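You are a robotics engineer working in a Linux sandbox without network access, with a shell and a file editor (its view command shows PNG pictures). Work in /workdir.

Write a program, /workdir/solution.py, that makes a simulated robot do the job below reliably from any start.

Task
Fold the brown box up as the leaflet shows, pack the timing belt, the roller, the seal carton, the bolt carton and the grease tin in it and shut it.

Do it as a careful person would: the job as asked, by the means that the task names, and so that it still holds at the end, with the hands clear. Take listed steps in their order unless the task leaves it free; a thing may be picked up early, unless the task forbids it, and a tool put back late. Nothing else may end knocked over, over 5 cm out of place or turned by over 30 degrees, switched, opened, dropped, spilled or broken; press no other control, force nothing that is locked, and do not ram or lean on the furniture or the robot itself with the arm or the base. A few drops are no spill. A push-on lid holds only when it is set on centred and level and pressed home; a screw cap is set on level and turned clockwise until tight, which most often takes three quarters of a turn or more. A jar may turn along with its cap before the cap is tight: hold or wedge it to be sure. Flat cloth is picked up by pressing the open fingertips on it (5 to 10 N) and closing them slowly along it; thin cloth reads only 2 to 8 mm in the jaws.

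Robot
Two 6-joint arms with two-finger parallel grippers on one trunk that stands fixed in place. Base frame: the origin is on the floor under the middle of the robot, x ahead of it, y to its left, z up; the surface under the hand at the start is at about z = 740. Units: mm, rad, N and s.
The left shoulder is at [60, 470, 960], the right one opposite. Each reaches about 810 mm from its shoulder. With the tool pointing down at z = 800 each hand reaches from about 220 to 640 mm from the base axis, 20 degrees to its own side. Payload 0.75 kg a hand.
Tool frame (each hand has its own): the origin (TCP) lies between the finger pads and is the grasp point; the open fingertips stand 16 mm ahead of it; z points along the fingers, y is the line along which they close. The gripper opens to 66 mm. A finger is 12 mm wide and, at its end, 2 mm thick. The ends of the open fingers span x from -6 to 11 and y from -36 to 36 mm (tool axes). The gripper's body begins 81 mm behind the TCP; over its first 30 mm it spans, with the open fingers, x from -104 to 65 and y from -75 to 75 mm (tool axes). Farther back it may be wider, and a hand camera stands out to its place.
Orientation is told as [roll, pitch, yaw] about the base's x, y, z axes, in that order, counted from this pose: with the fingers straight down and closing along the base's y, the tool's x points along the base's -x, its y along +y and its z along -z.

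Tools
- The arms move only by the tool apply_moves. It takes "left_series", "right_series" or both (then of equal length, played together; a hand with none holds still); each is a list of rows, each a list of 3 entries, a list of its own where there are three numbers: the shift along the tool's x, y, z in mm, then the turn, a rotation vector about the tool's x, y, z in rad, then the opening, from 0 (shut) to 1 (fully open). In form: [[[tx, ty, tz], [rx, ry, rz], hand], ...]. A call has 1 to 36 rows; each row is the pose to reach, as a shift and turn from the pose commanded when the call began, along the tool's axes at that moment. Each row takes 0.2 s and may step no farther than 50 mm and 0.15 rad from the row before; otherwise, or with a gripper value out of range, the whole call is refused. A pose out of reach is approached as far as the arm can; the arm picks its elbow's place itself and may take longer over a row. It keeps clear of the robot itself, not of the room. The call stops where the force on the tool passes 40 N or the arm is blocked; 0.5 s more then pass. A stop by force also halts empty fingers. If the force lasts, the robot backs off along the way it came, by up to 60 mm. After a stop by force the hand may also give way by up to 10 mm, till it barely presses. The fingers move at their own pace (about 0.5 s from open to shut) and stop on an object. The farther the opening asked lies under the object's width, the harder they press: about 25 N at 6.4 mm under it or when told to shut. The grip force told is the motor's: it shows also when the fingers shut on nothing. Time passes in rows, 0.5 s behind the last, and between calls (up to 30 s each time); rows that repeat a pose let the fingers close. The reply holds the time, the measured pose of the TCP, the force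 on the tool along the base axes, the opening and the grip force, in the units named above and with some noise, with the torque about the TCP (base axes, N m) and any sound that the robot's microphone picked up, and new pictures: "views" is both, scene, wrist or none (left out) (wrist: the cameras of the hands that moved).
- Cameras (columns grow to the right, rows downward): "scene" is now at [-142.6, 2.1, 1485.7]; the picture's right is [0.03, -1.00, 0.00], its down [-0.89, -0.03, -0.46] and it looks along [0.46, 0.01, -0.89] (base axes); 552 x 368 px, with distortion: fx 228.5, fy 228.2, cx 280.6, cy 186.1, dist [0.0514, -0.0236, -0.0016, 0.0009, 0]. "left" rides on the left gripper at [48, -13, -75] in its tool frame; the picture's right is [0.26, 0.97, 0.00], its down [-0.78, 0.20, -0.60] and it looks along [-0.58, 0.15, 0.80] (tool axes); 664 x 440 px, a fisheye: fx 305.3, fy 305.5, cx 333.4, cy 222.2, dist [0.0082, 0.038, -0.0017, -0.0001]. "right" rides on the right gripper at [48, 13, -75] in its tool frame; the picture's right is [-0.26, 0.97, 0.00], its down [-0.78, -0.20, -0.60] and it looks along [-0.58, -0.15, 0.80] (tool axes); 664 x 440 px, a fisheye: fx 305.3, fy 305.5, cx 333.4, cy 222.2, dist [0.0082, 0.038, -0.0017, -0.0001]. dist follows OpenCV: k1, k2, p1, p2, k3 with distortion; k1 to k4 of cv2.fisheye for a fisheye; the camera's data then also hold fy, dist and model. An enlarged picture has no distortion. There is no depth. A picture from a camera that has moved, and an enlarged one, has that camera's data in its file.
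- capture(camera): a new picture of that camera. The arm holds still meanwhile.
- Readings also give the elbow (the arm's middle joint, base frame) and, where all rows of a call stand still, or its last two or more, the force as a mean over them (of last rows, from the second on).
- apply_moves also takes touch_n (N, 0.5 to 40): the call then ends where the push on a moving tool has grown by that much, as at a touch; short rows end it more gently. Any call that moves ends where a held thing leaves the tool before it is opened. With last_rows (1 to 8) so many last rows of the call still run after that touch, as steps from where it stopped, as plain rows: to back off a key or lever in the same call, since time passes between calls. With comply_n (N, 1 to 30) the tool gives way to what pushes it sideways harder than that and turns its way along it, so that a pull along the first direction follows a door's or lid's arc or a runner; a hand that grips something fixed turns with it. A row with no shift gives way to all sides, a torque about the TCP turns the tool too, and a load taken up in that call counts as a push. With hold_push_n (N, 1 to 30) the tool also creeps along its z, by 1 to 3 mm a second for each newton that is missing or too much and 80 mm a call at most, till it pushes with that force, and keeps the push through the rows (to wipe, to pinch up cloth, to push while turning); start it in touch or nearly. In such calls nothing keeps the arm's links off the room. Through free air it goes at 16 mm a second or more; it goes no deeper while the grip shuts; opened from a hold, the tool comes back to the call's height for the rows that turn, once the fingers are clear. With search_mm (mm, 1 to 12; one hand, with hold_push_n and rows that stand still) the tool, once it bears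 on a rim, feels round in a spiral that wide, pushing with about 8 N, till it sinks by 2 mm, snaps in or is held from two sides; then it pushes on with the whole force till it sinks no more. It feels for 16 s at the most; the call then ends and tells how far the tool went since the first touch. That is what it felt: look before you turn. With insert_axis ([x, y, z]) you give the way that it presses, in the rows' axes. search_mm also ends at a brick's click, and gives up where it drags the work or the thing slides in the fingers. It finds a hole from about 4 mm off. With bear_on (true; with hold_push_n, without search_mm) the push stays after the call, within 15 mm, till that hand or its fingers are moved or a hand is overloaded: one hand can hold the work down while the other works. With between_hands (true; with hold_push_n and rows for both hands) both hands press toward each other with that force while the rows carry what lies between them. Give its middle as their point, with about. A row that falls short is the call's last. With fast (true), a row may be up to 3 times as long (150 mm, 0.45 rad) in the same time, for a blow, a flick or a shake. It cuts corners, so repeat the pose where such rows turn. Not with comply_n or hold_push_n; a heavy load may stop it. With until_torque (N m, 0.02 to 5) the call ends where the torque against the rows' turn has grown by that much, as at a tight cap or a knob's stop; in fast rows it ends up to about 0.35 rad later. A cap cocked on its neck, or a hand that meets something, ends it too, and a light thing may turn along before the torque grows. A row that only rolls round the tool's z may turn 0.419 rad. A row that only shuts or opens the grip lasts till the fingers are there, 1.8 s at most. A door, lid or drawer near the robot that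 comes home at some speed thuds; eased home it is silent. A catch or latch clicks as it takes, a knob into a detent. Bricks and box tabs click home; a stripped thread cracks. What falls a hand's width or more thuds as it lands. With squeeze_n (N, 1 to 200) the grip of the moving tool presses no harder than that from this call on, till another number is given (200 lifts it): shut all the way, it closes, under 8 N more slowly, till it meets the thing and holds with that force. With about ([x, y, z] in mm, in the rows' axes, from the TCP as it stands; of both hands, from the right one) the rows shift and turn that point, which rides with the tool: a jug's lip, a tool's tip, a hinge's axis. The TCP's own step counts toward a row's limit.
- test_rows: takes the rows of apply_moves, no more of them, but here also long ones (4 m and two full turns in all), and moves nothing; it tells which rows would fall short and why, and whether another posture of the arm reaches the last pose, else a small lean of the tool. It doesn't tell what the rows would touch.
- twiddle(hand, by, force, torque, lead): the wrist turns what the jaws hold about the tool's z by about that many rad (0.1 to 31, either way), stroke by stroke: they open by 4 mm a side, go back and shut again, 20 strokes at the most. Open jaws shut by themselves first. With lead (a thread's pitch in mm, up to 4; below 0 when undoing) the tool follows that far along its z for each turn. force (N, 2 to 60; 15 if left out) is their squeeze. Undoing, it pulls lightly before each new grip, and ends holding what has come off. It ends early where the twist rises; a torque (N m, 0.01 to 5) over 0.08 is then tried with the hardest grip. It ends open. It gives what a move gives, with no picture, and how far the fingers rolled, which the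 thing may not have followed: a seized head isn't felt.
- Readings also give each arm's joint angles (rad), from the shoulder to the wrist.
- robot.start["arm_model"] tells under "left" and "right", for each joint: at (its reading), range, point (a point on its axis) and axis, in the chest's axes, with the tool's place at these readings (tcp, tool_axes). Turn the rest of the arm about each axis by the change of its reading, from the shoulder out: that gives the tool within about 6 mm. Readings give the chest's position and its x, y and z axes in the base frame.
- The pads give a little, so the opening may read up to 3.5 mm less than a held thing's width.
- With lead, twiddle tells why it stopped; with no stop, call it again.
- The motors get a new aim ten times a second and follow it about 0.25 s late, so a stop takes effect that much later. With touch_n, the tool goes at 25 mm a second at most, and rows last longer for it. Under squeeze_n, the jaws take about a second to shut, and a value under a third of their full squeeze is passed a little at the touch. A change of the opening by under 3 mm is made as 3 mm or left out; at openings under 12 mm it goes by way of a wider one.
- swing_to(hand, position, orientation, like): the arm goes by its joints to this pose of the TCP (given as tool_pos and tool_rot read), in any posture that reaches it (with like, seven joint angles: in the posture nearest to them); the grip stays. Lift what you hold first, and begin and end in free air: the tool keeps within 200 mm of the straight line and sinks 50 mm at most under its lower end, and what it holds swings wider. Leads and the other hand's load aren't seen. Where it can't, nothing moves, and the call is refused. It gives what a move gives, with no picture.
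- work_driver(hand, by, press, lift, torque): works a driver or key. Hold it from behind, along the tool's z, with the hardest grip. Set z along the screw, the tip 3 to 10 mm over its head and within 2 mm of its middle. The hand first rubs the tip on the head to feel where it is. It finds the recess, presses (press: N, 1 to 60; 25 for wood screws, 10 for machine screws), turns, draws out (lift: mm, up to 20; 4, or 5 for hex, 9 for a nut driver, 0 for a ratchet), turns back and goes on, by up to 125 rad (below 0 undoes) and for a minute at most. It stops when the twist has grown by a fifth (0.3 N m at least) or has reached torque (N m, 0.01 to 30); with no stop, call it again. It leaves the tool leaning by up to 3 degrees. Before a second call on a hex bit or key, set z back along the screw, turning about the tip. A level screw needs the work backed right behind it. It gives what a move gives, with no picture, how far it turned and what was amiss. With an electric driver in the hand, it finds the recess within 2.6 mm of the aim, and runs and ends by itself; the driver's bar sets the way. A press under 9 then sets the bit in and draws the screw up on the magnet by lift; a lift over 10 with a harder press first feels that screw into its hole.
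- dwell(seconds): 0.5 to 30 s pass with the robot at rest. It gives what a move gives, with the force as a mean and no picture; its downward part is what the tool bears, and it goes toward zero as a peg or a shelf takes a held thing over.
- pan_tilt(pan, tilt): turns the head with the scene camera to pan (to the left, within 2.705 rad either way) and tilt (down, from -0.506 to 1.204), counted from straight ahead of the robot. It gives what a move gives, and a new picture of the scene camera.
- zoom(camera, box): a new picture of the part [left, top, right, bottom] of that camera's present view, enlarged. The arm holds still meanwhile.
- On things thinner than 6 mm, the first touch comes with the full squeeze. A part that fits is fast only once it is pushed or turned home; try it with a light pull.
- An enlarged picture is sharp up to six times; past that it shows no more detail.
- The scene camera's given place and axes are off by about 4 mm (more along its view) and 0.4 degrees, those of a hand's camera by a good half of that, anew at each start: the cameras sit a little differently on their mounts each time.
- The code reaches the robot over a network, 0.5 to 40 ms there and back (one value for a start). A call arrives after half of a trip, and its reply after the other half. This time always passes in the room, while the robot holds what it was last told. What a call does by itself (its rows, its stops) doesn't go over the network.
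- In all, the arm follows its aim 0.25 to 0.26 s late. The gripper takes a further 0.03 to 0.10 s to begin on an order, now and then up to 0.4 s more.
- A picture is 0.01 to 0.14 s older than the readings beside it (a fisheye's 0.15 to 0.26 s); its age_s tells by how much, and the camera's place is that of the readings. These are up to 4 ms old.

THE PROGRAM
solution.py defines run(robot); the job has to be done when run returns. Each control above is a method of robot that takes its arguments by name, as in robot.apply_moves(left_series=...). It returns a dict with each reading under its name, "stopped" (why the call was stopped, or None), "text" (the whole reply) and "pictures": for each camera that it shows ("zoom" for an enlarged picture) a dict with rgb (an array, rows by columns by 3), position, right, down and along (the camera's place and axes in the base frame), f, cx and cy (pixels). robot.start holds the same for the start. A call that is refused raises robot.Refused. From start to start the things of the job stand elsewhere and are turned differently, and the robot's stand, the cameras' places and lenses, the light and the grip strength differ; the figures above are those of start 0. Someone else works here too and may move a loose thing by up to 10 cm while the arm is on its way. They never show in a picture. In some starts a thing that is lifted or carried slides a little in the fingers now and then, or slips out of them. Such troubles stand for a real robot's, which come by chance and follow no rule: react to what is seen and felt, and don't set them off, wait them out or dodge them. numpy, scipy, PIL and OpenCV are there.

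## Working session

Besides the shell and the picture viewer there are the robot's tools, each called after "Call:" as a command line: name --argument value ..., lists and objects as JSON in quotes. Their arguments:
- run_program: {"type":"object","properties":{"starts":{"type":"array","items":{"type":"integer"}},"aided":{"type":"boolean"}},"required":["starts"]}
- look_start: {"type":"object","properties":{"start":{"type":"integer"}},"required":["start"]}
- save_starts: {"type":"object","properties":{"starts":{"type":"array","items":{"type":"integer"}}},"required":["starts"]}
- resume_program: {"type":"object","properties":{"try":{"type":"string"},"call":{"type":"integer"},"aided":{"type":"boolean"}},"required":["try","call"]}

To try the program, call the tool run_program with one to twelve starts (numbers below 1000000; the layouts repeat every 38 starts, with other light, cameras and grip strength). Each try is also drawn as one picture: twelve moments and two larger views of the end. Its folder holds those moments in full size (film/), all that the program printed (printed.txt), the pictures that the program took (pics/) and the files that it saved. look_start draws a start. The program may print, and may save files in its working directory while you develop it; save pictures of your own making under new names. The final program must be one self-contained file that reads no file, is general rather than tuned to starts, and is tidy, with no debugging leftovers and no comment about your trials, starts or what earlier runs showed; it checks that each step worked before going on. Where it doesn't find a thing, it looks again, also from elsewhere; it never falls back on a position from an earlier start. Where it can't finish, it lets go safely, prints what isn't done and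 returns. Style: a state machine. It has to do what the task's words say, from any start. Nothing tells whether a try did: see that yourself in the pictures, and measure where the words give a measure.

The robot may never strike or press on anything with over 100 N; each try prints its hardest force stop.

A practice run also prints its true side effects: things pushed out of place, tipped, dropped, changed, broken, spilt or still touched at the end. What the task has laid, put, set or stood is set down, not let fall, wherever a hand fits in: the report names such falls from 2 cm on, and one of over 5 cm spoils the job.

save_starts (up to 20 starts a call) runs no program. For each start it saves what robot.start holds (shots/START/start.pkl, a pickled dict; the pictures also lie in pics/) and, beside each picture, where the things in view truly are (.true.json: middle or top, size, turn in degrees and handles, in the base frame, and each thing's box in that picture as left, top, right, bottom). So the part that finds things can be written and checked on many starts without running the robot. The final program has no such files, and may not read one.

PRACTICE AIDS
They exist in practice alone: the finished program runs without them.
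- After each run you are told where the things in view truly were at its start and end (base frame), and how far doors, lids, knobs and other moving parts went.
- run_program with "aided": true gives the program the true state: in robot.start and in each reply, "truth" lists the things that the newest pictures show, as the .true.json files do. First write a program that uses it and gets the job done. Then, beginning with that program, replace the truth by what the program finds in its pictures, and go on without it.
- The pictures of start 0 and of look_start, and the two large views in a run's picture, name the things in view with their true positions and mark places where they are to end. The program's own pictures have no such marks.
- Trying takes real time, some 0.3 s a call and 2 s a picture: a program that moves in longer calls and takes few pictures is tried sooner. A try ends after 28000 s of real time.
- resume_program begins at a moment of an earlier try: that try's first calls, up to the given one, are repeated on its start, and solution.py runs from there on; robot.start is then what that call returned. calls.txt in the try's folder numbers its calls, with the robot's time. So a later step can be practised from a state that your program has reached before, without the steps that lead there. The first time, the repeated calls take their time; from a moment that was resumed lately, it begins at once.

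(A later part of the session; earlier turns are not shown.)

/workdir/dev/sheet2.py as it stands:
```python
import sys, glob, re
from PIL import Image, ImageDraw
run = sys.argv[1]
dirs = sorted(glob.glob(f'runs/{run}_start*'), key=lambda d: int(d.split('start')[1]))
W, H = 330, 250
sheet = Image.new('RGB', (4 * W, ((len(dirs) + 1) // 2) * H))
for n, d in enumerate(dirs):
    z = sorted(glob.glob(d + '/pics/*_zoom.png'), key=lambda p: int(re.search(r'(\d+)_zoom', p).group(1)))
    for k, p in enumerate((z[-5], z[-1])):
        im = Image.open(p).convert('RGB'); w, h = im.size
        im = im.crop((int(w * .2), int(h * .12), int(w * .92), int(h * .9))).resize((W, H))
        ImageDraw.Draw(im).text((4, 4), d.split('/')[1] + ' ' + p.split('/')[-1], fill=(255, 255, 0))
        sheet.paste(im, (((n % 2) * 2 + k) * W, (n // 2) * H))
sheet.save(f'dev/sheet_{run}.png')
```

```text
truly, at the start (base frame, mm): brown box middle [462.0, -27.0, 741.0], turned 11.0 degrees; timing belt middle [616.0, -286.0, 753.0], turned 109.0 degrees; brown box inside top [462.0, -25.0, 743.0], turned 11.0 degrees; roller middle [327.0, -289.0, 753.0], turned 152.0 degrees; seal carton middle [423.0, 463.0, 751.0], turned -150.0 degrees; bolt carton middle [667.0, 389.0, 752.0], turned -57.0 degrees; grease tin middle [524.0, 447.0, 752.0], turned 101.0 degrees; brown box lid middle [420.0, 195.0, 741.0], turned to 0.0 degrees (shut 90.0, open 0.0); brown box left lid wing middle [305.0, 177.0, 741.0], turned to 0.0 degrees (shut 90.0, open 0.0); brown box lid flap middle [400.0, 300.0, 741.0], turned to 0.0 degrees (shut 90.0, open 0.0); brown box back wall middle [440.0, 87.0, 741.0], turned to -0.0 degrees (shut 90.0, open 0.0); brown box left back ear middle [317.0, 63.0, 741.0], turned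 to 0.0 degrees (shut 90.0, open 0.0); brown box right lid wing middle [533.0, 220.0, 741.0], turned to 0.0 degrees (shut 90.0, open 0.0); brown box right back ear middle [564.0, 110.0, 741.0], turned to 0.0 degrees (shut 90.0, open 0.0); brown box left side middle [338.0, -50.0, 741.0], turned to 0.0 degrees (shut 90.0, open 0.0); brown box left front ear middle [361.0, -166.0, 741.0], turned to -0.0 degrees (shut 90.0, open 0.0)
truly, at the end (base frame, mm): brown box middle [462.0, -27.0, 741.0], turned 11.0 degrees; timing belt middle [616.0, -286.0, 753.0], turned 109.0 degrees; brown box inside top [462.0, -25.0, 743.0], turned 11.0 degrees; roller middle [327.0, -289.0, 753.0], turned 152.0 degrees; seal carton middle [423.0, 463.0, 751.0], turned -150.0 degrees; bolt carton middle [667.0, 389.0, 752.0], turned -57.0 degrees; grease tin middle [524.0, 447.0, 752.0], turned 101.0 degrees; brown box lid middle [420.0, 195.0, 741.0], turned to 0.0 degrees (shut 90.0, open 0.0); brown box left lid wing middle [305.0, 177.0, 741.0], turned to 0.0 degrees (shut 90.0, open 0.0); brown box lid flap middle [400.0, 300.0, 741.0], turned to 0.0 degrees (shut 90.0, open 0.0); brown box back wall middle [440.0, 87.0, 741.0], turned to -0.0 degrees (shut 90.0, open 0.0); brown box left back ear middle [317.0, 63.0, 741.0], turned to 0.0 degrees (shut 90.0, open 0.0); brown box right lid wing middle [533.0, 220.0, 741.0], turned to 0.0 degrees (shut 90.0, open 0.0); brown box left side middle [338.0, -50.0, 741.0], turned to 0.0 degrees (shut 90.0, open 0.0); brown box right back ear middle [564.0, 110.0, 741.0], turned to 0.0 degrees (shut 90.0, open 0.0); brown box left front ear middle [361.0, -166.0, 741.0], turned to -0.0 degrees (shut 90.0, open 0.0)
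truly, parts that move: brown box lid turns from 90 (shut) to 0 (open) degrees: 0 at the start, 0 to 0 on the way, 0 at the end; brown box left lid wing turns from 90 (shut) to 0 (open) degrees: 0 at the start, 0 to 0 on the way, 0 at the end; brown box lid flap turns from 90 (shut) to 0 (open) degrees: 0 at the start, 0 to 0 on the way, 0 at the end; brown box back wall turns from 90 (shut) to 0 (open) degrees: -0 at the start, -0 to -0 on the way, -0 at the end; brown box left back ear turns from 90 (shut) to 0 (open) degrees: 0 at the start, 0 to 0 on the way, 0 at the end; brown box right lid wing turns from 90 (shut) to 0 (open) degrees: 0 at the start, 0 to 0 on the way, 0 at the end; brown box right back ear turns from 90 (shut) to 0 (open) degrees: 0 at the start, 0 to 0 on the way, 0 at the end; brown box left side turns from 90 (shut) to 0 (open) degrees: 0 at the start, 0 to 0 on the way, 0 at the end

start 7: the program ran to its end; ended at 9 s after 11 calls; force stops 0; side effects: none; picture: runs/171_start7/film.png
truly, at the start (base frame, mm): brown box middle [349.0, -81.0, 741.0], turned 11.0 degrees; timing belt middle [383.0, -401.0, 753.0], turned 156.0 degrees; brown box inside top [348.0, -79.0, 743.0], turned 11.0 degrees; roller middle [521.0, -365.0, 753.0], turned -140.0 degrees; seal carton middle [497.0, 331.0, 751.0], turned 178.0 degrees; bolt carton middle [639.0, 281.0, 752.0], turned -27.0 degrees; grease tin middle [379.0, 334.0, 752.0], turned 161.0 degrees; brown box front wall middle [370.0, -195.0, 741.0], turned to -0.0 degrees (shut 90.0, open 0.0); brown box wall top middle [375.0, -222.0, 741.0], turned to -0.0 degrees (shut 90.0, open 0.0); brown box inner wall middle [381.0, -248.0, 741.0], turned to 0.0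 degrees (shut 90.0, open 0.0); brown box right front ear middle [494.0, -173.0, 741.0], turned to -0.0 degrees (shut 90.0, open 0.0); brown box right side middle [472.0, -57.0, 741.0], turned to 0.0 degrees (shut 90.0, open 0.0); brown box left front ear middle [247.0, -220.0, 741.0], turned to -0.0 degrees (shut 90.0, open 0.0); brown box left side middle [225.0, -105.0, 741.0], turned to 0.0 degrees (shut 90.0, open 0.0); brown box back wall middle [327.0, 33.0, 741.0], turned to -0.0 degrees (shut 90.0, open 0.0); brown box lid middle [306.0, 141.0, 741.0], turned to 0.0 degrees (shut 90.0, open 0.0)
truly, at the end (base frame, mm): brown box middle [349.0, -81.0, 741.0], turned 11.0 degrees; timing belt middle [383.0, -401.0, 753.0], turned 156.0 degrees; brown box inside top [348.0, -79.0, 743.0], turned 11.0 degrees; roller middle [521.0, -365.0, 753.0], turned -140.0 degrees; seal carton middle [497.0, 331.0, 751.0], turned 178.0 degrees; bolt carton middle [639.0, 281.0, 752.0], turned -27.0 degrees; grease tin middle [379.0, 334.0, 752.0], turned 161.0 degrees; brown box front wall middle [370.0, -195.0, 741.0], turned to -0.0 degrees (shut 90.0, open 0.0); brown box wall top middle [375.0, -222.0, 741.0], turned to -0.0 degrees (shut 90.0, open 0.0); brown box inner wall middle [381.0, -248.0, 741.0], turned to 0.0 degrees (shut 90.0, open 0.0); brown box right front ear middle [494.0, -173.0, 741.0], turned to -0.0 degrees (shut 90.0, open 0.0); brown box lid middle [306.0, 141.0, 741.0], turned to 0.0 degrees (shut 90.0, open 0.0); brown box right side middle [472.0, -57.0, 741.0], turned to 0.0 degrees (shut 90.0, open 0.0); brown box back wall middle [327.0, 33.0, 741.0], turned to -0.0 degrees (shut 90.0, open 0.0); brown box right lid wing middle [419.0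, 166.0, 741.0], turned to 0.0 degrees (shut 90.0, open 0.0); brown box left front ear middle [247.0, -220.0, 741.0], turned to -0.0 degrees (shut 90.0, open 0.0)
truly, parts that move: brown box front wall turns from 90 (shut) to 0 (open) degrees: -0 at the start, -0 to -0 on the way, -0 at the end; brown box wall top turns from 90 (shut) to 0 (open) degrees: -0 at the start, -0 to -0 on the way, -0 at the end; brown box inner wall turns from 90 (shut) to 0 (open) degrees: 0 at the start, 0 to 0 on the way, 0 at the end; brown box right front ear turns from 90 (shut) to 0 (open) degrees: -0 at the start, -0 to -0 on the way, -0 at the end; brown box right side turns from 90 (shut) to 0 (open) degrees: 0 at the start, 0 to 0 on the way, 0 at the end; brown box left front ear turns from 90 (shut) to 0 (open) degrees: -0 at the start, -0 to -0 on the way, -0 at the end; brown box left side turns from 90 (shut) to 0 (open) degrees: 0 at the start, 0 to 0 on the way, 0 at the end; brown box back wall turns from 90 (shut) to 0 (open) degrees: -0 at the start, -0 to -0 on the way, -0 at the end

start 8: the program ran to its end; ended at 8 s after 10 calls; force stops 0; side effects: none; picture: runs/171_start8/film.png
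truly, at the start (base frame, mm): brown box middle [440.0, -31.0, 741.0], turned 21.0 degrees; timing belt middle [650.0, -291.0, 753.0], turned 123.0 degrees; brown box inside top [439.0, -29.0, 743.0], turned 21.0 degrees; roller middle [338.0, -337.0, 753.0], turned 136.0 degrees; seal carton middle [572.0, 373.0, 751.0], turned -51.0 degrees; bolt carton middle [411.0, 435.0, 752.0], turned -66.0 degrees; grease tin middle [702.0, 471.0, 752.0], turned 134.0 degrees; brown box left side middle [322.0, -75.0, 741.0], turned to 0.0 degrees (shut 90.0, open 0.0); brown box left front ear middle [364.0, -185.0, 741.0], turned to -0.0 degrees (shut 90.0, open 0.0); brown box left back ear middle [282.0, 33.0, 741.0], turned to 0.0 degrees (shut 90.0, open 0.0); brown box front wall middle [481.0, -139.0, 741.0], turned to -0.0 degrees (shut 90.0, open 0.0); brown box back wall middle [399.0, 78.0, 741.0], turned to -0.0 degrees (shut 90.0, open 0.0); brown box wall top middle [490.0, -165.0, 741.0], turned to -0.0 degrees (shut 90.0, open 0.0); brown box lid middle [360.0, 181.0, 741.0], turned to 0.0 degrees (shut 90.0, open 0.0); brown box inner wall middle [500.0, -190.0, 741.0], turned to 0.0 degrees (shut 90.0, open 0.0); brown box lid flap middle [323.0, 280.0, 741.0], turned to 0.0 degrees (shut 90.0, open 0.0)
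truly, at the end (base frame, mm): brown box middle [440.0, -31.0, 741.0], turned 21.0 degrees; timing belt middle [650.0, -291.0, 753.0], turned 123.0 degrees; brown box inside top [439.0, -29.0, 743.0], turned 21.0 degrees; roller middle [338.0, -337.0, 753.0], turned 136.0 degrees; seal carton middle [572.0, 373.0, 751.0], turned -51.0 degrees; bolt carton middle [411.0, 435.0, 752.0], turned -66.0 degrees; grease tin middle [702.0, 471.0, 752.0], turned 134.0 degrees; brown box left side middle [322.0, -75.0, 741.0], turned to 0.0 degrees (shut 90.0, open 0.0); brown box left front ear middle [364.0, -185.0, 741.0], turned to -0.0 degrees (shut 90.0, open 0.0); brown box left back ear middle [282.0, 33.0, 741.0], turned to 0.0 degrees (shut 90.0, open 0.0); brown box lid middle [360.0, 181.0, 741.0], turned to 0.0 degrees (shut 90.0, open 0.0); brown box lid flap middle [323.0, 280.0, 741.0], turned to 0.0 degrees (shut 90.0, open 0.0); brown box front wall middle [481.0, -139.0, 741.0], turned to -0.0 degrees (shut 90.0, open 0.0); brown box back wall middle [399.0, 78.0, 741.0], turned to -0.0 degrees (shut 90.0, open 0.0); brown box right lid wing middle [467.0, 225.0, 741.0], turned to 0.0 degrees (shut 90.0, open 0.0); brown box wall top middle [490.0, -165.0, 741.0], turned to -0.0 degrees (shut 90.0, open 0.0)
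truly, parts that move: brown box left side turns from 90 (shut) to 0 (open) degrees: 0 at the start, 0 to 0 on the way, 0 at the end; brown box left front ear turns from 90 (shut) to 0 (open) degrees: -0 at the start, -0 to -0 on the way, -0 at the end; brown box left back ear turns from 90 (shut) to 0 (open) degrees: 0 at the start, 0 to 0 on the way, 0 at the end; brown box front wall turns from 90 (shut) to 0 (open) degrees: -0 at the start, -0 to -0 on the way, -0 at the end; brown box back wall turns from 90 (shut) to 0 (open) degrees: -0 at the start, -0 to -0 on the way, -0 at the end; brown box wall top turns from 90 (shut) to 0 (open) degrees: -0 at the start, -0 to -0 on the way, -0 at the end; brown box lid turns from 90 (shut) to 0 (open) degrees: 0 at the start, 0 to 0 on the way, 0 at the end; brown box inner wall turns from 90 (shut) to 0 (open) degrees: 0 at the start, 0 to 0 on the way, 0 at the end

start 9: the program ran to its end; ended at 11 s after 12 calls; force stops 0; side effects: none; picture: runs/171_start9/film.png
truly, at the start (base frame, mm): brown box middle [424.0, -45.0, 741.0], turned 24.0 degrees; timing belt middle [679.0, -362.0, 753.0], turned 136.0 degrees; brown box inside top [423.0, -44.0, 743.0], turned 24.0 degrees; roller middle [486.0, -381.0, 753.0], turned 6.0 degrees; seal carton middle [325.0, 376.0, 751.0], turned -63.0 degrees; bolt carton middle [467.0, 343.0, 752.0], turned -101.0 degrees; grease tin middle [560.0, 255.0, 752.0], turned -109.0 degrees; brown box left front ear middle [357.0, -203.0, 741.0], turned to -0.0 degrees (shut 90.0, open 0.0); brown box front wall middle [471.0, -151.0, 741.0], turned to -0.0 degrees (shut 90.0, open 0.0); brown box wall top middle [482.0, -176.0, 741.0], turned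 to -0.0 degrees (shut 90.0, open 0.0); brown box left side middle [309.0, -96.0, 741.0], turned to 0.0 degrees (shut 90.0, open 0.0); brown box inner wall middle [493.0, -201.0, 741.0], turned to -0.0 degrees (shut 90.0, open 0.0); brown box lid middle [332.0, 162.0, 741.0], turned to -0.0 degrees (shut 90.0, open 0.0); brown box right lid wing middle [437.0, 212.0, 741.0], turned to 0.0 degrees (shut 90.0, open 0.0); brown box back wall middle [377.0, 61.0, 741.0], turned to -0.0 degrees (shut 90.0, open 0.0); brown box lid flap middle [289.0, 259.0, 741.0], turned to 0.0 degrees (shut 90.0, open 0.0)
truly, at the end (base frame, mm): brown box middle [424.0, -45.0, 741.0], turned 24.0 degrees; timing belt middle [679.0, -362.0, 753.0], turned 136.0 degrees; brown box inside top [423.0, -44.0, 743.0], turned 24.0 degrees; roller middle [486.0, -381.0, 753.0], turned 6.0 degrees; seal carton middle [325.0, 376.0, 751.0], turned -63.0 degrees; bolt carton middle [467.0, 343.0, 752.0], turned -101.0 degrees; grease tin middle [560.0, 255.0, 752.0], turned -109.0 degrees; brown box lid middle [332.0, 162.0, 741.0], turned to -0.0 degrees (shut 90.0, open 0.0); brown box right lid wing middle [437.0, 212.0, 741.0], turned to 0.0 degrees (shut 90.0, open 0.0); brown box left front ear middle [357.0, -203.0, 741.0], turned to -0.0 degrees (shut 90.0, open 0.0); brown box front wall middle [471.0, -151.0, 741.0], turned to -0.0 degrees (shut 90.0, open 0.0); brown box wall top middle [482.0, -176.0, 741.0], turned to -0.0 degrees (shut 90.0, open 0.0); brown box left side middle [309.0, -96.0, 741.0], turned to 0.0 degrees (shut 90.0, open 0.0); brown box back wall middle [377.0, 61.0, 741.0], turned to -0.0 degrees (shut 90.0, open 0.0); brown box inner wall middle [493.0,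 -201.0, 741.0], turned to -0.0 degrees (shut 90.0, open 0.0); brown box right back ear middle [492.0, 111.0, 741.0], turned to 0.0 degrees (shut 90.0, open 0.0)
truly, parts that move: brown box left front ear turns from 90 (shut) to 0 (open) degrees: -0 at the start, -0 to -0 on the way, -0 at the end; brown box front wall turns from 90 (shut) to 0 (open) degrees: -0 at the start, -0 to -0 on the way, -0 at the end; brown box wall top turns from 90 (shut) to 0 (open) degrees: -0 at the start, -0 to -0 on the way, -0 at the end; brown box left side turns from 90 (shut) to 0 (open) degrees: 0 at the start, 0 to 0 on the way, 0 at the end; brown box inner wall turns from 90 (shut) to 0 (open) degrees: -0 at the start, -0 to -0 on the way, -0 at the end; brown box lid turns from 90 (shut) to 0 (open) degrees: -0 at the start, -0 to -0 on the way, -0 at the end; brown box right lid wing turns from 90 (shut) to 0 (open) degrees: 0 at the start, 0 to 0 on the way, 0 at the end; brown box back wall turns from 90 (shut) to 0 (open) degrees: -0 at the start, -0 to -0 on the way, -0 at the end

start 10: the program ran to its end; ended at 9 s after 11 calls; force stops 0; side effects: none; picture: runs/171_start10/film.png
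truly, at the start (base frame, mm): brown box middle [361.0, -129.0, 741.0], turned -1.0 degrees; timing belt middle [648.0, -448.0, 753.0], turned -67.0 degrees; brown box inside top [361.0, -127.0, 743.0], turned -1.0 degrees; roller middle [395.0, -496.0, 753.0], turned -18.0 degrees; seal carton middle [543.0, 185.0, 751.0], turned -55.0 degrees; bolt carton middle [401.0, 295.0, 752.0], turned -42.0 degrees; grease tin middle [700.0, 180.0, 752.0], turned 137.0 degrees; scrap tray middle [425.0, 610.0, 753.0], turned -90.0 degrees; brown box front wall middle [358.0, -245.0, 741.0], turned to -0.0 degrees (shut 90.0, open 0.0); brown box wall top middle [357.0, -272.0, 741.0], turned to -0.0 degrees (shut 90.0, open 0.0); brown box inner wall middle [357.0, -299.0, 741.0], turned to 0.0 degrees (shut 90.0, open 0.0); brown box left front ear middle [232.0, -243.0, 741.0], turned to -0.0 degrees (shut 90.0, open 0.0); brown box right front ear middle [483.0, -249.0, 741.0], turned to -0.0 degrees (shut 90.0, open 0.0); brown box left side middle [235.0, -126.0, 741.0], turned to 0.0 degrees (shut 90.0, open 0.0); brown box right side middle [486.0, -132.0, 741.0], turned to 0.0 degrees (shut 90.0, open 0.0); brown box back wall middle [364.0, -13.0, 741.0], turned to -0.0 degrees (shut 90.0, open 0.0)
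truly, at the end (base frame, mm): brown box middle [361.0, -129.0, 741.0], turned -1.0 degrees; timing belt middle [648.0, -448.0, 753.0], turned -67.0 degrees; brown box inside top [361.0, -127.0, 743.0], turned -1.0 degrees; roller middle [395.0, -496.0, 753.0], turned -18.0 degrees; seal carton middle [543.0, 185.0, 751.0], turned -55.0 degrees; bolt carton middle [401.0, 295.0, 752.0], turned -42.0 degrees; grease tin middle [700.0, 180.0, 752.0], turned 137.0 degrees; scrap tray middle [425.0, 610.0, 753.0], turned -90.0 degrees; brown box front wall middle [358.0, -245.0, 741.0], turned to -0.0 degrees (shut 90.0, open 0.0); brown box wall top middle [357.0, -272.0, 741.0], turned to -0.0 degrees (shut 90.0, open 0.0); brown box inner wall middle [357.0, -299.0, 741.0], turned to 0.0 degrees (shut 90.0, open 0.0); brown box left front ear middle [232.0, -243.0, 741.0], turned to -0.0 degrees (shut 90.0, open 0.0); brown box right front ear middle [483.0, -249.0, 741.0], turned to -0.0 degrees (shut 90.0, open 0.0); brown box left side middle [235.0, -126.0, 741.0], turned to 0.0 degrees (shut 90.0, open 0.0); brown box right side middle [486.0, -132.0, 741.0], turned to 0.0 degrees (shut 90.0, open 0.0); brown box back wall middle [364.0, -13.0, 741.0], turned to -0.0 degrees (shut 90.0, open 0.0)
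truly, parts that move: brown box front wall turns from 90 (shut) to 0 (open) degrees: -0 at the start, -0 to -0 on the way, -0 at the end; brown box wall top turns from 90 (shut) to 0 (open) degrees: -0 at the start, -0 to -0 on the way, -0 at the end; brown box inner wall turns from 90 (shut) to 0 (open) degrees: 0 at the start, 0 to 0 on the way, 0 at the end; brown box left front ear turns from 90 (shut) to 0 (open) degrees: -0 at the start, -0 to -0 on the way, -0 at the end; brown box right front ear turns from 90 (shut) to 0 (open) degrees: -0 at the start, -0 to -0 on the way, -0 at the end; brown box left side turns from 90 (shut) to 0 (open) degrees: 0 at the start, 0 to 0 on the way, 0 at the end; brown box right side turns from 90 (shut) to 0 (open) degrees: 0 at the start, 0 to 0 on the way, 0 at the end; brown box back wall turns from 90 (shut) to 0 (open) degrees: -0 at the start, -0 to -0 on the way, -0 at the end

start 11: the program ran to its end; ended at 7 s after 9 calls; force stops 0; side effects: none; picture: runs/171_start11/film.png
truly, at the start (base frame, mm): brown box middle [477.0, -79.0, 741.0], turned 27.0 degrees; timing belt middle [700.0, -286.0, 753.0], turned 37.0 degrees; brown box inside top [476.0, -78.0, 743.0], turned 27.0 degrees; roller middle [428.0, -304.0, 753.0], turned 153.0 degrees; seal carton middle [526.0, 370.0, 751.0], turned -70.0 degrees; bolt carton middle [550.0, 467.0, 752.0], turned -25.0 degrees; grease tin middle [599.0, 281.0, 752.0], turned 30.0 degrees; brown box left side middle [365.0, -136.0, 741.0], turned to 0.0 degrees (shut 90.0, open 0.0); brown box left back ear middle [313.0, -33.0, 741.0], turned to 0.0 degrees (shut 90.0, open 0.0); brown box lid middle [375.0, 122.0, 741.0], turned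 to 0.0 degrees (shut 90.0, open 0.0); brown box lid flap middle [327.0, 217.0, 741.0], turned to 0.0 degrees (shut 90.0, open 0.0); brown box left lid wing middle [270.0, 73.0, 741.0], turned to 0.0 degrees (shut 90.0, open 0.0); brown box back wall middle [425.0, 24.0, 741.0], turned to -0.0 degrees (shut 90.0, open 0.0); brown box left front ear middle [418.0, -241.0, 741.0], turned to -0.0 degrees (shut 90.0, open 0.0); brown box right lid wing middle [476.0, 178.0, 741.0], turned to 0.0 degrees (shut 90.0, open 0.0); brown box front wall middle [530.0, -183.0, 741.0], turned to -0.0 degrees (shut 90.0, open 0.0)
truly, at the end (base frame, mm): brown box middle [477.0, -79.0, 741.0], turned 27.0 degrees; timing belt middle [700.0, -286.0, 753.0], turned 37.0 degrees; brown box inside top [476.0, -78.0, 743.0], turned 27.0 degrees; roller middle [428.0, -304.0, 753.0], turned 153.0 degrees; seal carton middle [526.0, 370.0, 751.0], turned -70.0 degrees; bolt carton middle [550.0, 467.0, 752.0], turned -25.0 degrees; grease tin middle [599.0, 281.0, 752.0], turned 30.0 degrees; brown box left side middle [365.0, -136.0, 741.0], turned to 0.0 degrees (shut 90.0, open 0.0); brown box left back ear middle [313.0, -33.0, 741.0], turned to 0.0 degrees (shut 90.0, open 0.0); brown box lid middle [375.0, 122.0, 741.0], turned to 0.0 degrees (shut 90.0, open 0.0); brown box lid flap middle [327.0, 217.0, 741.0], turned to 0.0 degrees (shut 90.0, open 0.0); brown box left lid wing middle [270.0, 73.0, 741.0], turned to 0.0 degrees (shut 90.0, open 0.0); brown box back wall middle [425.0, 24.0, 741.0], turned to -0.0 degrees (shut 90.0, open 0.0); brown box left front ear middle [418.0, -241.0, 741.0], turned to -0.0 degrees (shut 90.0, open 0.0); brown box right lid wing middle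 [476.0, 178.0, 741.0], turned to 0.0 degrees (shut 90.0, open 0.0); brown box front wall middle [530.0, -183.0, 741.0], turned to -0.0 degrees (shut 90.0, open 0.0)
truly, parts that move: brown box left side turns from 90 (shut) to 0 (open) degrees: 0 at the start, 0 to 0 on the way, 0 at the end; brown box left back ear turns from 90 (shut) to 0 (open) degrees: 0 at the start, 0 to 0 on the way, 0 at the end; brown box lid turns from 90 (shut) to 0 (open) degrees: 0 at the start, 0 to 0 on the way, 0 at the end; brown box lid flap turns from 90 (shut) to 0 (open) degrees: 0 at the start, 0 to 0 on the way, 0 at the end; brown box left lid wing turns from 90 (shut) to 0 (open) degrees: 0 at the start, 0 to 0 on the way, 0 at the end; brown box back wall turns from 90 (shut) to 0 (open) degrees: -0 at the start, -0 to -0 on the way, -0 at the end; brown box left front ear turns from 90 (shut) to 0 (open) degrees: -0 at the start, -0 to -0 on the way, -0 at the end; brown box right lid wing turns from 90 (shut) to 0 (open) degrees: 0 at the start, 0 to 0 on the way, 0 at the end
```

```bash
cd /workdir && cp dev/final_166.py solution.py && python3 dev/sheet2.py 168 && tail -n 20 runs/171_start0/printed.txt && cat dev/x7.py && cat dev/build.sh
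```

```text
Failed to clear the hands: bad operand type for abs(): 'NoneType'.
Failed to clear the hands: bad operand type for abs(): 'NoneType'.
== survey the table @call 8 t=6
Failed to survey the table: bad operand type for abs(): 'NoneType'.
Failed to clear the hands: bad operand type for abs(): 'NoneType'.
Failed to clear the hands: bad operand type for abs(): 'NoneType'.
Failed to clear the hands: bad operand type for abs(): 'NoneType'.
== survey the table @call 9 t=7
Failed to survey the table: bad operand type for abs(): 'NoneType'.
Failed to clear the hands: bad operand type for abs(): 'NoneType'.
Failed to clear the hands: bad operand type for abs(): 'NoneType'.
Failed to clear the hands: bad operand type for abs(): 'NoneType'.
== survey the table @call 10 t=8
Failed to survey the table: bad operand type for abs(): 'NoneType'.
Failed to clear the hands: bad operand type for abs(): 'NoneType'.
Failed to clear the hands: bad operand type for abs(): 'NoneType'.
Failed to clear the hands: bad operand type for abs(): 'NoneType'.
Not done: survey the table, calibrate the arms, raise the far side, raise the near side, fold the near back ear in, fold the near front ear in, fold the far back ear in, fold the far front ear in, bend the inner wall, lock the front wall, raise the far wing, raise the near wing, raise the flap, slide the box between the hands, raise the lid, pack the timing belt, pack the roller, pack the seal carton, pack the bolt carton, pack the grease tin, shut the box.
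final 
                                                                                                                                                                                                                                                                                                                                                                                                                                                                                                                                                                                                                                                                                                                                                                                                                                                                                                                                                                                                                                                                                                                                                                                                                                                                                                                                                                                                                                                                                                                                                                                                                                                                                                                                                                                                                                                                                                                                                                                                                                                                                                                                                                                                                                                                                                                                                                                                                                                                                         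                                                                                                           
# practice only: let go of a part somewhere on its way, to try the recovery
_travel0 = Arm.travel; _DROPS = Counter(); _RNG = []
def _travel(s, way, solids, finger=0, margin=15):
    job = _JOB[0]; state = job.todo[0]
    if not _RNG: _RNG.append(np.random.default_rng(SEED + int(abs(job.bench.leaflet).sum() + 100 * abs(s.offsets).sum())))
    if not (len(s.load) and state.startswith('pack') and not _DROPS[state] and _RNG[0].random() < CHANCE[s.name]):
        return _travel0(s, way, solids, finger, margin)
    _DROPS[state] += 1; play = s.body.play
    def cut(plans, **o):
        rows = plans[s]
        if len(rows) < 8: return play(plans, **o)
        k = _RNG[0].integers(2, len(rows)); rows = rows[:k] + [r._replace(opening=OPEN) for r in (rows[k:] + rows[-1:] * 3)[:3]]
        print(f'DROP {state[9:]} at', (s.forward(rows[k + 1].joints)[0] - (0, 0, TABLE)).round(), f'{k}/{len(plans[s])}')
        play({s: rows}); s.load = s.load[:0]; s.wait(1)
        job.body.robot.capture(camera='scene'); t = job.body.robot.now.get(state[9:])
        print('LANDED', t and (np.array(t['centre']) - (0, 0, TABLE), 'tilt', t.get('tilt'), 'in box frame', job.bench.box.local(np.array(t['centre'])).round()))
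        raise Trouble('DROPPED')
    s.body.play = cut
    try: return _travel0(s, way, solids, finger, margin)
    finally: del s.body.play
def _travel_outer(s, way, solids, finger=0, margin=15):
    if len(s.load) and s.adrift: s.anchor()
    return _travel(s, way, solids, finger, margin)
Arm.travel = _travel_outer
CHANCE = {'left': 0.9, 'right': 0.5}
cd /workdir; for f in src/p*.py; do python3 -c "import sys; print(open(sys.argv[1]).read().rstrip()+'\n\n')" $f; done | python3 -c "import sys; print(sys.stdin.read().rstrip())" > solution.py
if [ "$1" != final ]; then cat dev/dbg.py >> solution.py; [ -n "$1" ] && echo "$1" >> solution.py; fi
python3 -c "import runpy; runpy.run_path('solution.py')"
```

View /workdir/dev/sheet_168.png

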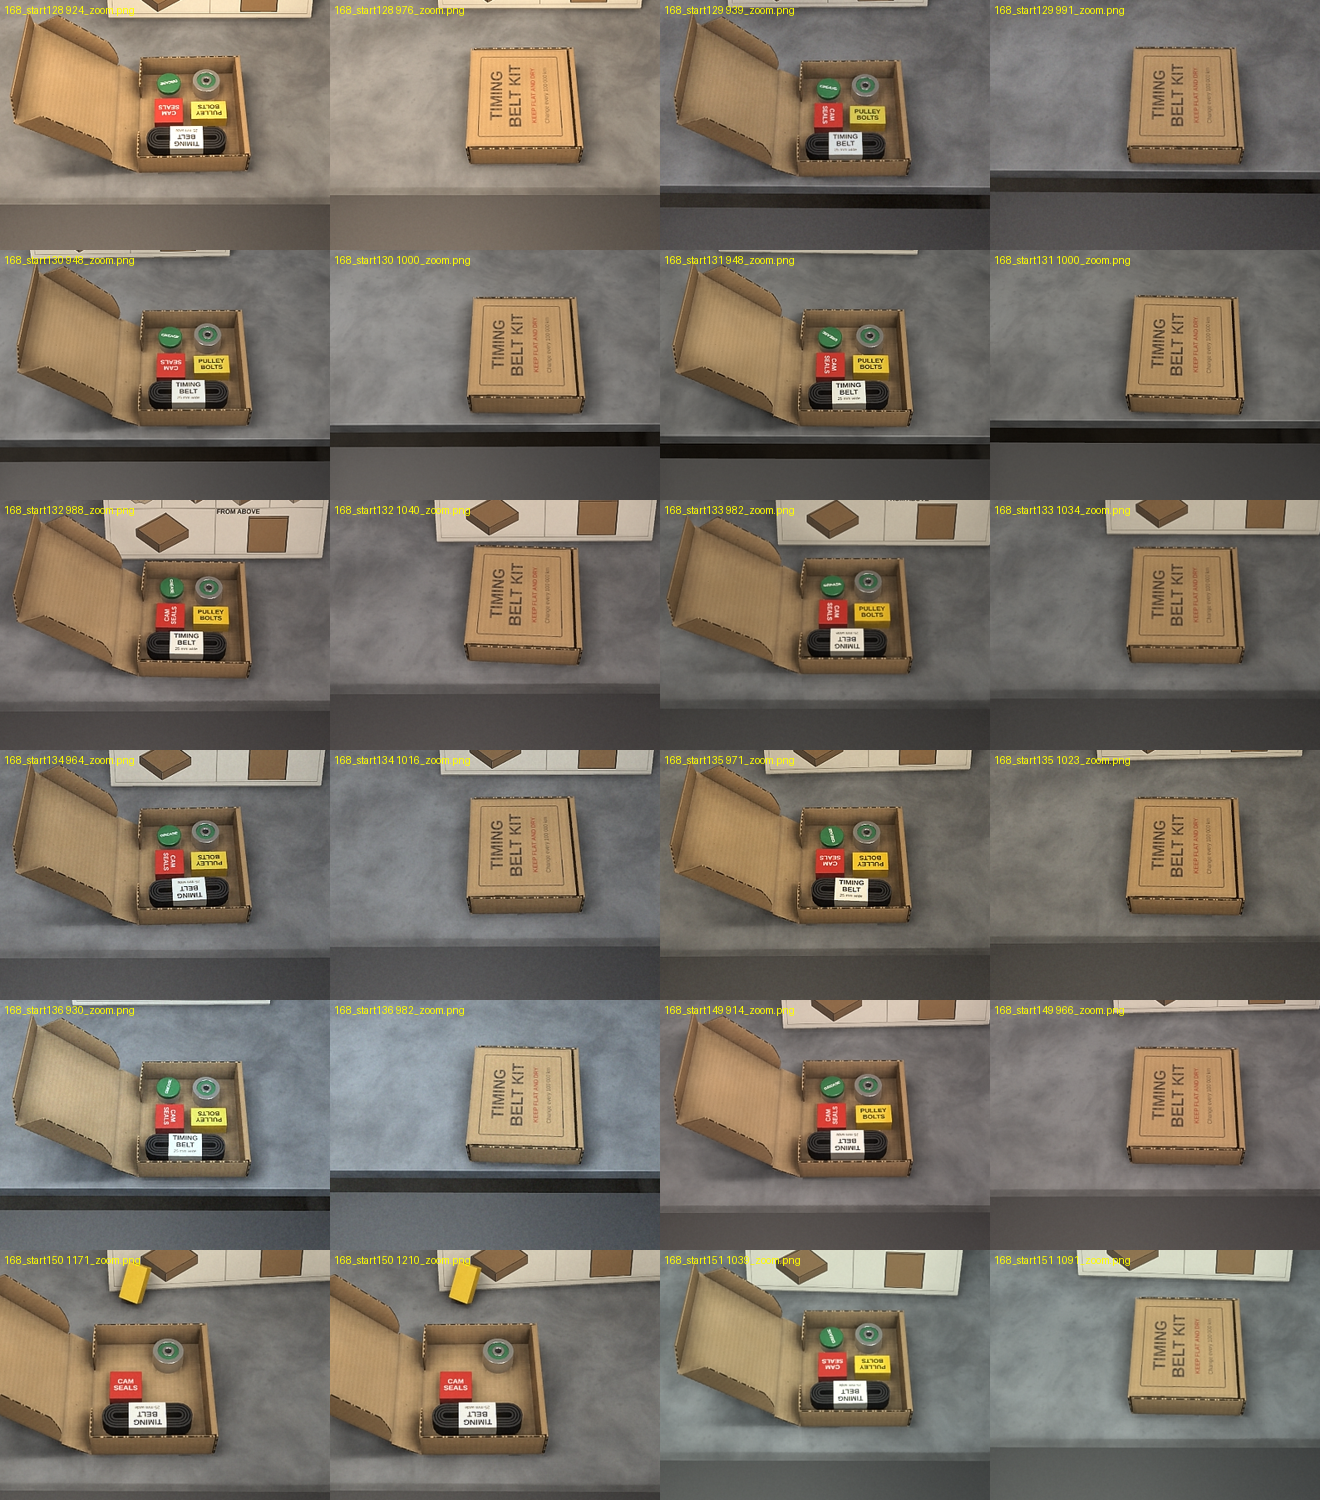

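```bash
cd /workdir && rm dev/x7.py && wc -l src/*.py && cat src/p4_bench.py
```

```text
   302 src/p1_model.py
   346 src/p2_arms.py
   415 src/p3_vision.py
   168 src/p4_bench.py
   742 src/p5_skills.py
   298 src/p6_job.py
  2271 total
# ------------------------------------------------------------------------------------------- the bench

WORK_LOW, WORK_HIGH = np.array([215, -700]), np.array([840, 640])
ANYWHERE = WORK_LOW[1], WORK_HIGH[1]
TABLE_TOP = block((0, -1500, 600), (1500, 1500, TABLE))


class Bench:
    """What is known about the table and the things on it, and the ways of looking at them."""

    def __init__(self, body):
        self.body = body
        self.errors = {'scene': np.zeros(6), 'left': np.zeros(12), 'right': np.zeros(12)}
        self.overview = self.box = self.leaflet = self.floor_plan = None
        self.edge, self.ends = PLATFORM_EDGE, ANYWHERE     # the table's front edge; where its bare part ends in y
        self.ground = grid((230, -480), (800, 560), 6)     # points that show the table's colour
        self.furniture = [*OWN_BODY, block((520, -1500, 600), (1500, 1500, 1100))]
        self.items, self.bent, self.doubted, self.agreement = {}, set(), ZERO, 0

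    def solids(self, box=False):
        """The furniture and the items, and on request the table and the box."""
        solids = self.furniture + [item.solid() for item in self.items.values()]
        return Solids(solids + ([TABLE_TOP, *self.box.solids()] if box else []))

    # ---- pictures

    def view(self, picture, arm=None):
        return View(picture, self.errors[arm.name if arm else 'scene'], self.ground, self.body.arms, arm)

    def zoom(self, points):
        """An enlarged view of these points from the head."""
        pixels, size = self.overview.pixels(np.array(points, float)), self.overview.free.shape[::-1]
        frame = np.r_[np.maximum(pixels.min(0) - 4, 0), np.minimum(pixels.max(0) + 4, size)]
        return self.view(self.body.robot.zoom(camera='scene', box=frame.astype(int).tolist())['pictures']['zoom'])

    def zoom_table(self, low, high):
        return self.zoom(list(product((low[0], high[0]), (low[1], high[1]), (TABLE, TABLE + 30))))

    def zoom_box(self):
        corners = np.vstack(self.box.corners())
        return self.zoom([*corners, *(self.box.at(x, y, 0) for x in (-200, 200) for y in (-260, 430))])

    def wrist(self, arm):
        arm.wait(0.4, views='wrist')
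        return self.view(self.body.last['pictures'][arm.name], arm)

    # ---- the room

    def survey(self):
        """Find the leaflet, the blank, the items and the free parts of the table."""
        self.overview = self.view(self.body.robot.pan_tilt(pan=0.0, tilt=0.95)['pictures']['scene'])
        view = self.zoom_table((180, -450), (760, 450))
        self.box, agreement = fit_box([view], search_box(view, Box(400, -80, 0)))
        if agreement < 0.9:
            raise Trouble('the blank is not in view')
        self.leaflet, self.ends = find_leaflet(view), ANYWHERE
        self.find_items()
        self.map_table()

    def map_table(self):
        """Find the table's front edge, its bare parts and the furniture round it."""
        plan = Patch(self.overview, (200, -800), (900, 800), 4, is_table)
        things = plan.cover(self.box.corners() + [item.corners() for item in self.items.values()])
        plan.marked |= cv2.dilate(things, np.ones((7, 7))) > 0
        self.floor_plan, (foot, middle) = plan, self.leaflet
        x, y = plan.ground[:, 0, 0], plan.ground[0, :, 1]
        off_table = plan.marked[:, (y > -350) & (y < 450)].mean(1) < 0.85
        self.edge = x[off_table & (x > 236) & (x < 280)].max(initial=PLATFORM_EDGE) + 10
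        bare = plan.marked[(x > max(foot - 330, 280)) & (x < foot + 120)].mean(0)
        right = y[(y < -400) & (bare < 0.5)].max(initial=-800)
        left = y[(y > middle + 350) & (bare < 0.85)].min(initial=800)
        self.ends, self.ground = (right, left), grid((230, right + 20), (800, left), 6)
        self.furniture = [
            *OWN_BODY,
            block((0, -215, 0), (60, 215, 310), pitch(np.radians(26)), np.array([foot, middle, TABLE])),
            block((foot + 40, middle - 215, TABLE), (foot + 300, middle + 215, TABLE + 80)),
            block((foot + 260, -1500, 0), (1500, 1500, 2000)),
            block((0, -1500, 0), (1500, min(right - 90, -620), 970)),
            block((250, left, 0), (1500, 1500, TABLE + 35)),
            block((foot - 120, left + 100, 0), (1500, 1500, TABLE + 320))]

    def spot(self, view, names=KINDS, low=WORK_LOW, high=WORK_HIGH, keen=False):
        """Note the items that a view shows; returns their names. A keen look also finds half-hidden and fallen ones."""
        sheet = np.r_[self.leaflet, TABLE] + [(x, y, z) for x, z in ((0, 0), (135, 280)) for y in (-205, 205)]
        walls = [corners for corners in self.box.corners() if corners[:, 2].max() > TABLE + 10]
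        guesses, found = [(UPRIGHT, [], 0.6, 0)], []     # stance, what may hide it, least share in view, handicap
        view.nearest = self.edge - 10
        low, high = ((x, np.clip(y, *self.ends)) for x, y in (low, high))
        if keen:
            guesses += [(UPRIGHT, walls, 0.4, 0.08), (ON_SIDE, walls, 0.7, 0.15), (ON_END, walls, 0.7, 0.16)]
            for name in self.items.keys() - set(names):
                view.hide(self.items[name].corners())
        for name in names:
            seen = [(fit - handicap, item) for *guess, handicap in guesses
                    for fit, item in sightings(view, name, low, high, sheet, *guess)]
            if keen and not seen and name in BARE_MARKS:
                seen = list(rim_sightings(view, name, low, high))
                view.confine(self.box.origin + prism('oblong', 194, 170, 0, 30) @ self.box.axes.T)
                seen += sightings(view, name, low, high, sheet, ON_LID, walls, 0.4)
            if seen:
                item = self.items[name] = max(seen, key=lambda entry: entry[0])[1]
                item.foot += self.in_box(item) * CARD * (view.place - item.foot) / (view.place[2] - TABLE)
                found.append(name)
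        return found

    def find_items(self, names=KINDS, keen=False):
        """Look over the table from the head, part by part, until these items are found; returns the missing ones."""
        missing = list(names)
        parts = [(WORK_LOW, (WORK_HIGH[0], -150)), ((WORK_LOW[0], 100), WORK_HIGH), ((200, -300), (700, 300))]
        if len(missing) == 1 and missing[0] in self.items:
            foot = self.items[missing[0]].foot[:2]
            parts.insert(0, (foot - 150, foot + 150))
        for low, high in parts:
            if missing:
                found = self.spot(self.zoom_table(low, high), missing, keen=keen)
                missing = [name for name in missing if name not in found]
        return missing

    def on_table(self, item):
        """Whether there is table all round an item."""
        plan = self.floor_plan
        cells = np.int32((item.outline(18) - plan.ground[0, 0, :2]) / plan.step)
        return bool(np.all((cells >= 0) & (cells < plan.marked.shape)) and plan.marked[tuple(cells.T)].all())

    def wall_gap(self, item):
        """How far an item keeps from the walls, inside the box."""
        flat = self.box.local(item.corners())[:, :2]
        return min((flat - (-100, -83.5)).min(), ((100, 90) - flat).min())

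    def in_box(self, item):
        return self.wall_gap(item) > -6

    def contents(self):
        return [item for item in self.items.values() if self.in_box(item)]

    # ---- the box

    def emptied(self, view):
        """The view with what lies in the box blanked out."""
        for item in self.contents():
            view.hide(item.corners(3))
        return view

    def look(self, *loose, arm=None):
        """Measure the box's place and creases from the head, and from a hand too if one is given."""
        views = [self.emptied(self.zoom_box())] + ([self.emptied(self.wrist(arm))] if arm else [])
        box, agreement = fit_box(views, self.box, loose, self.bent)
        if agreement < 0.9:
            views[0] = self.emptied(self.zoom_table((180, -500), (760, 500)))
            box, agreement = max((box, agreement), fit_box(views, search_box(views[0], self.box), loose, self.bent),
                                 fit_box(views, self.box, {*loose, *self.bent}), key=lambda fit: fit[1])
        if agreement < 0.8:
            raise Trouble('the box does not look as expected')
        self.move_box(box)
        self.agreement = agreement
        self.bent.update(loose)
        return views[0]

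    def move_box(self, box):
        """Note where the box is now; what lies in it goes along."""
        for item in self.contents():
            item.foot, item.turn = box.at(*self.box.local(item.foot)), item.turn + box.place[2] - self.box.place[2]
        self.box = box

    def expect(self, **angles):
        self.box = self.box.changed(angles={name.replace('_', ' '): angle for name, angle in angles.items()})
```

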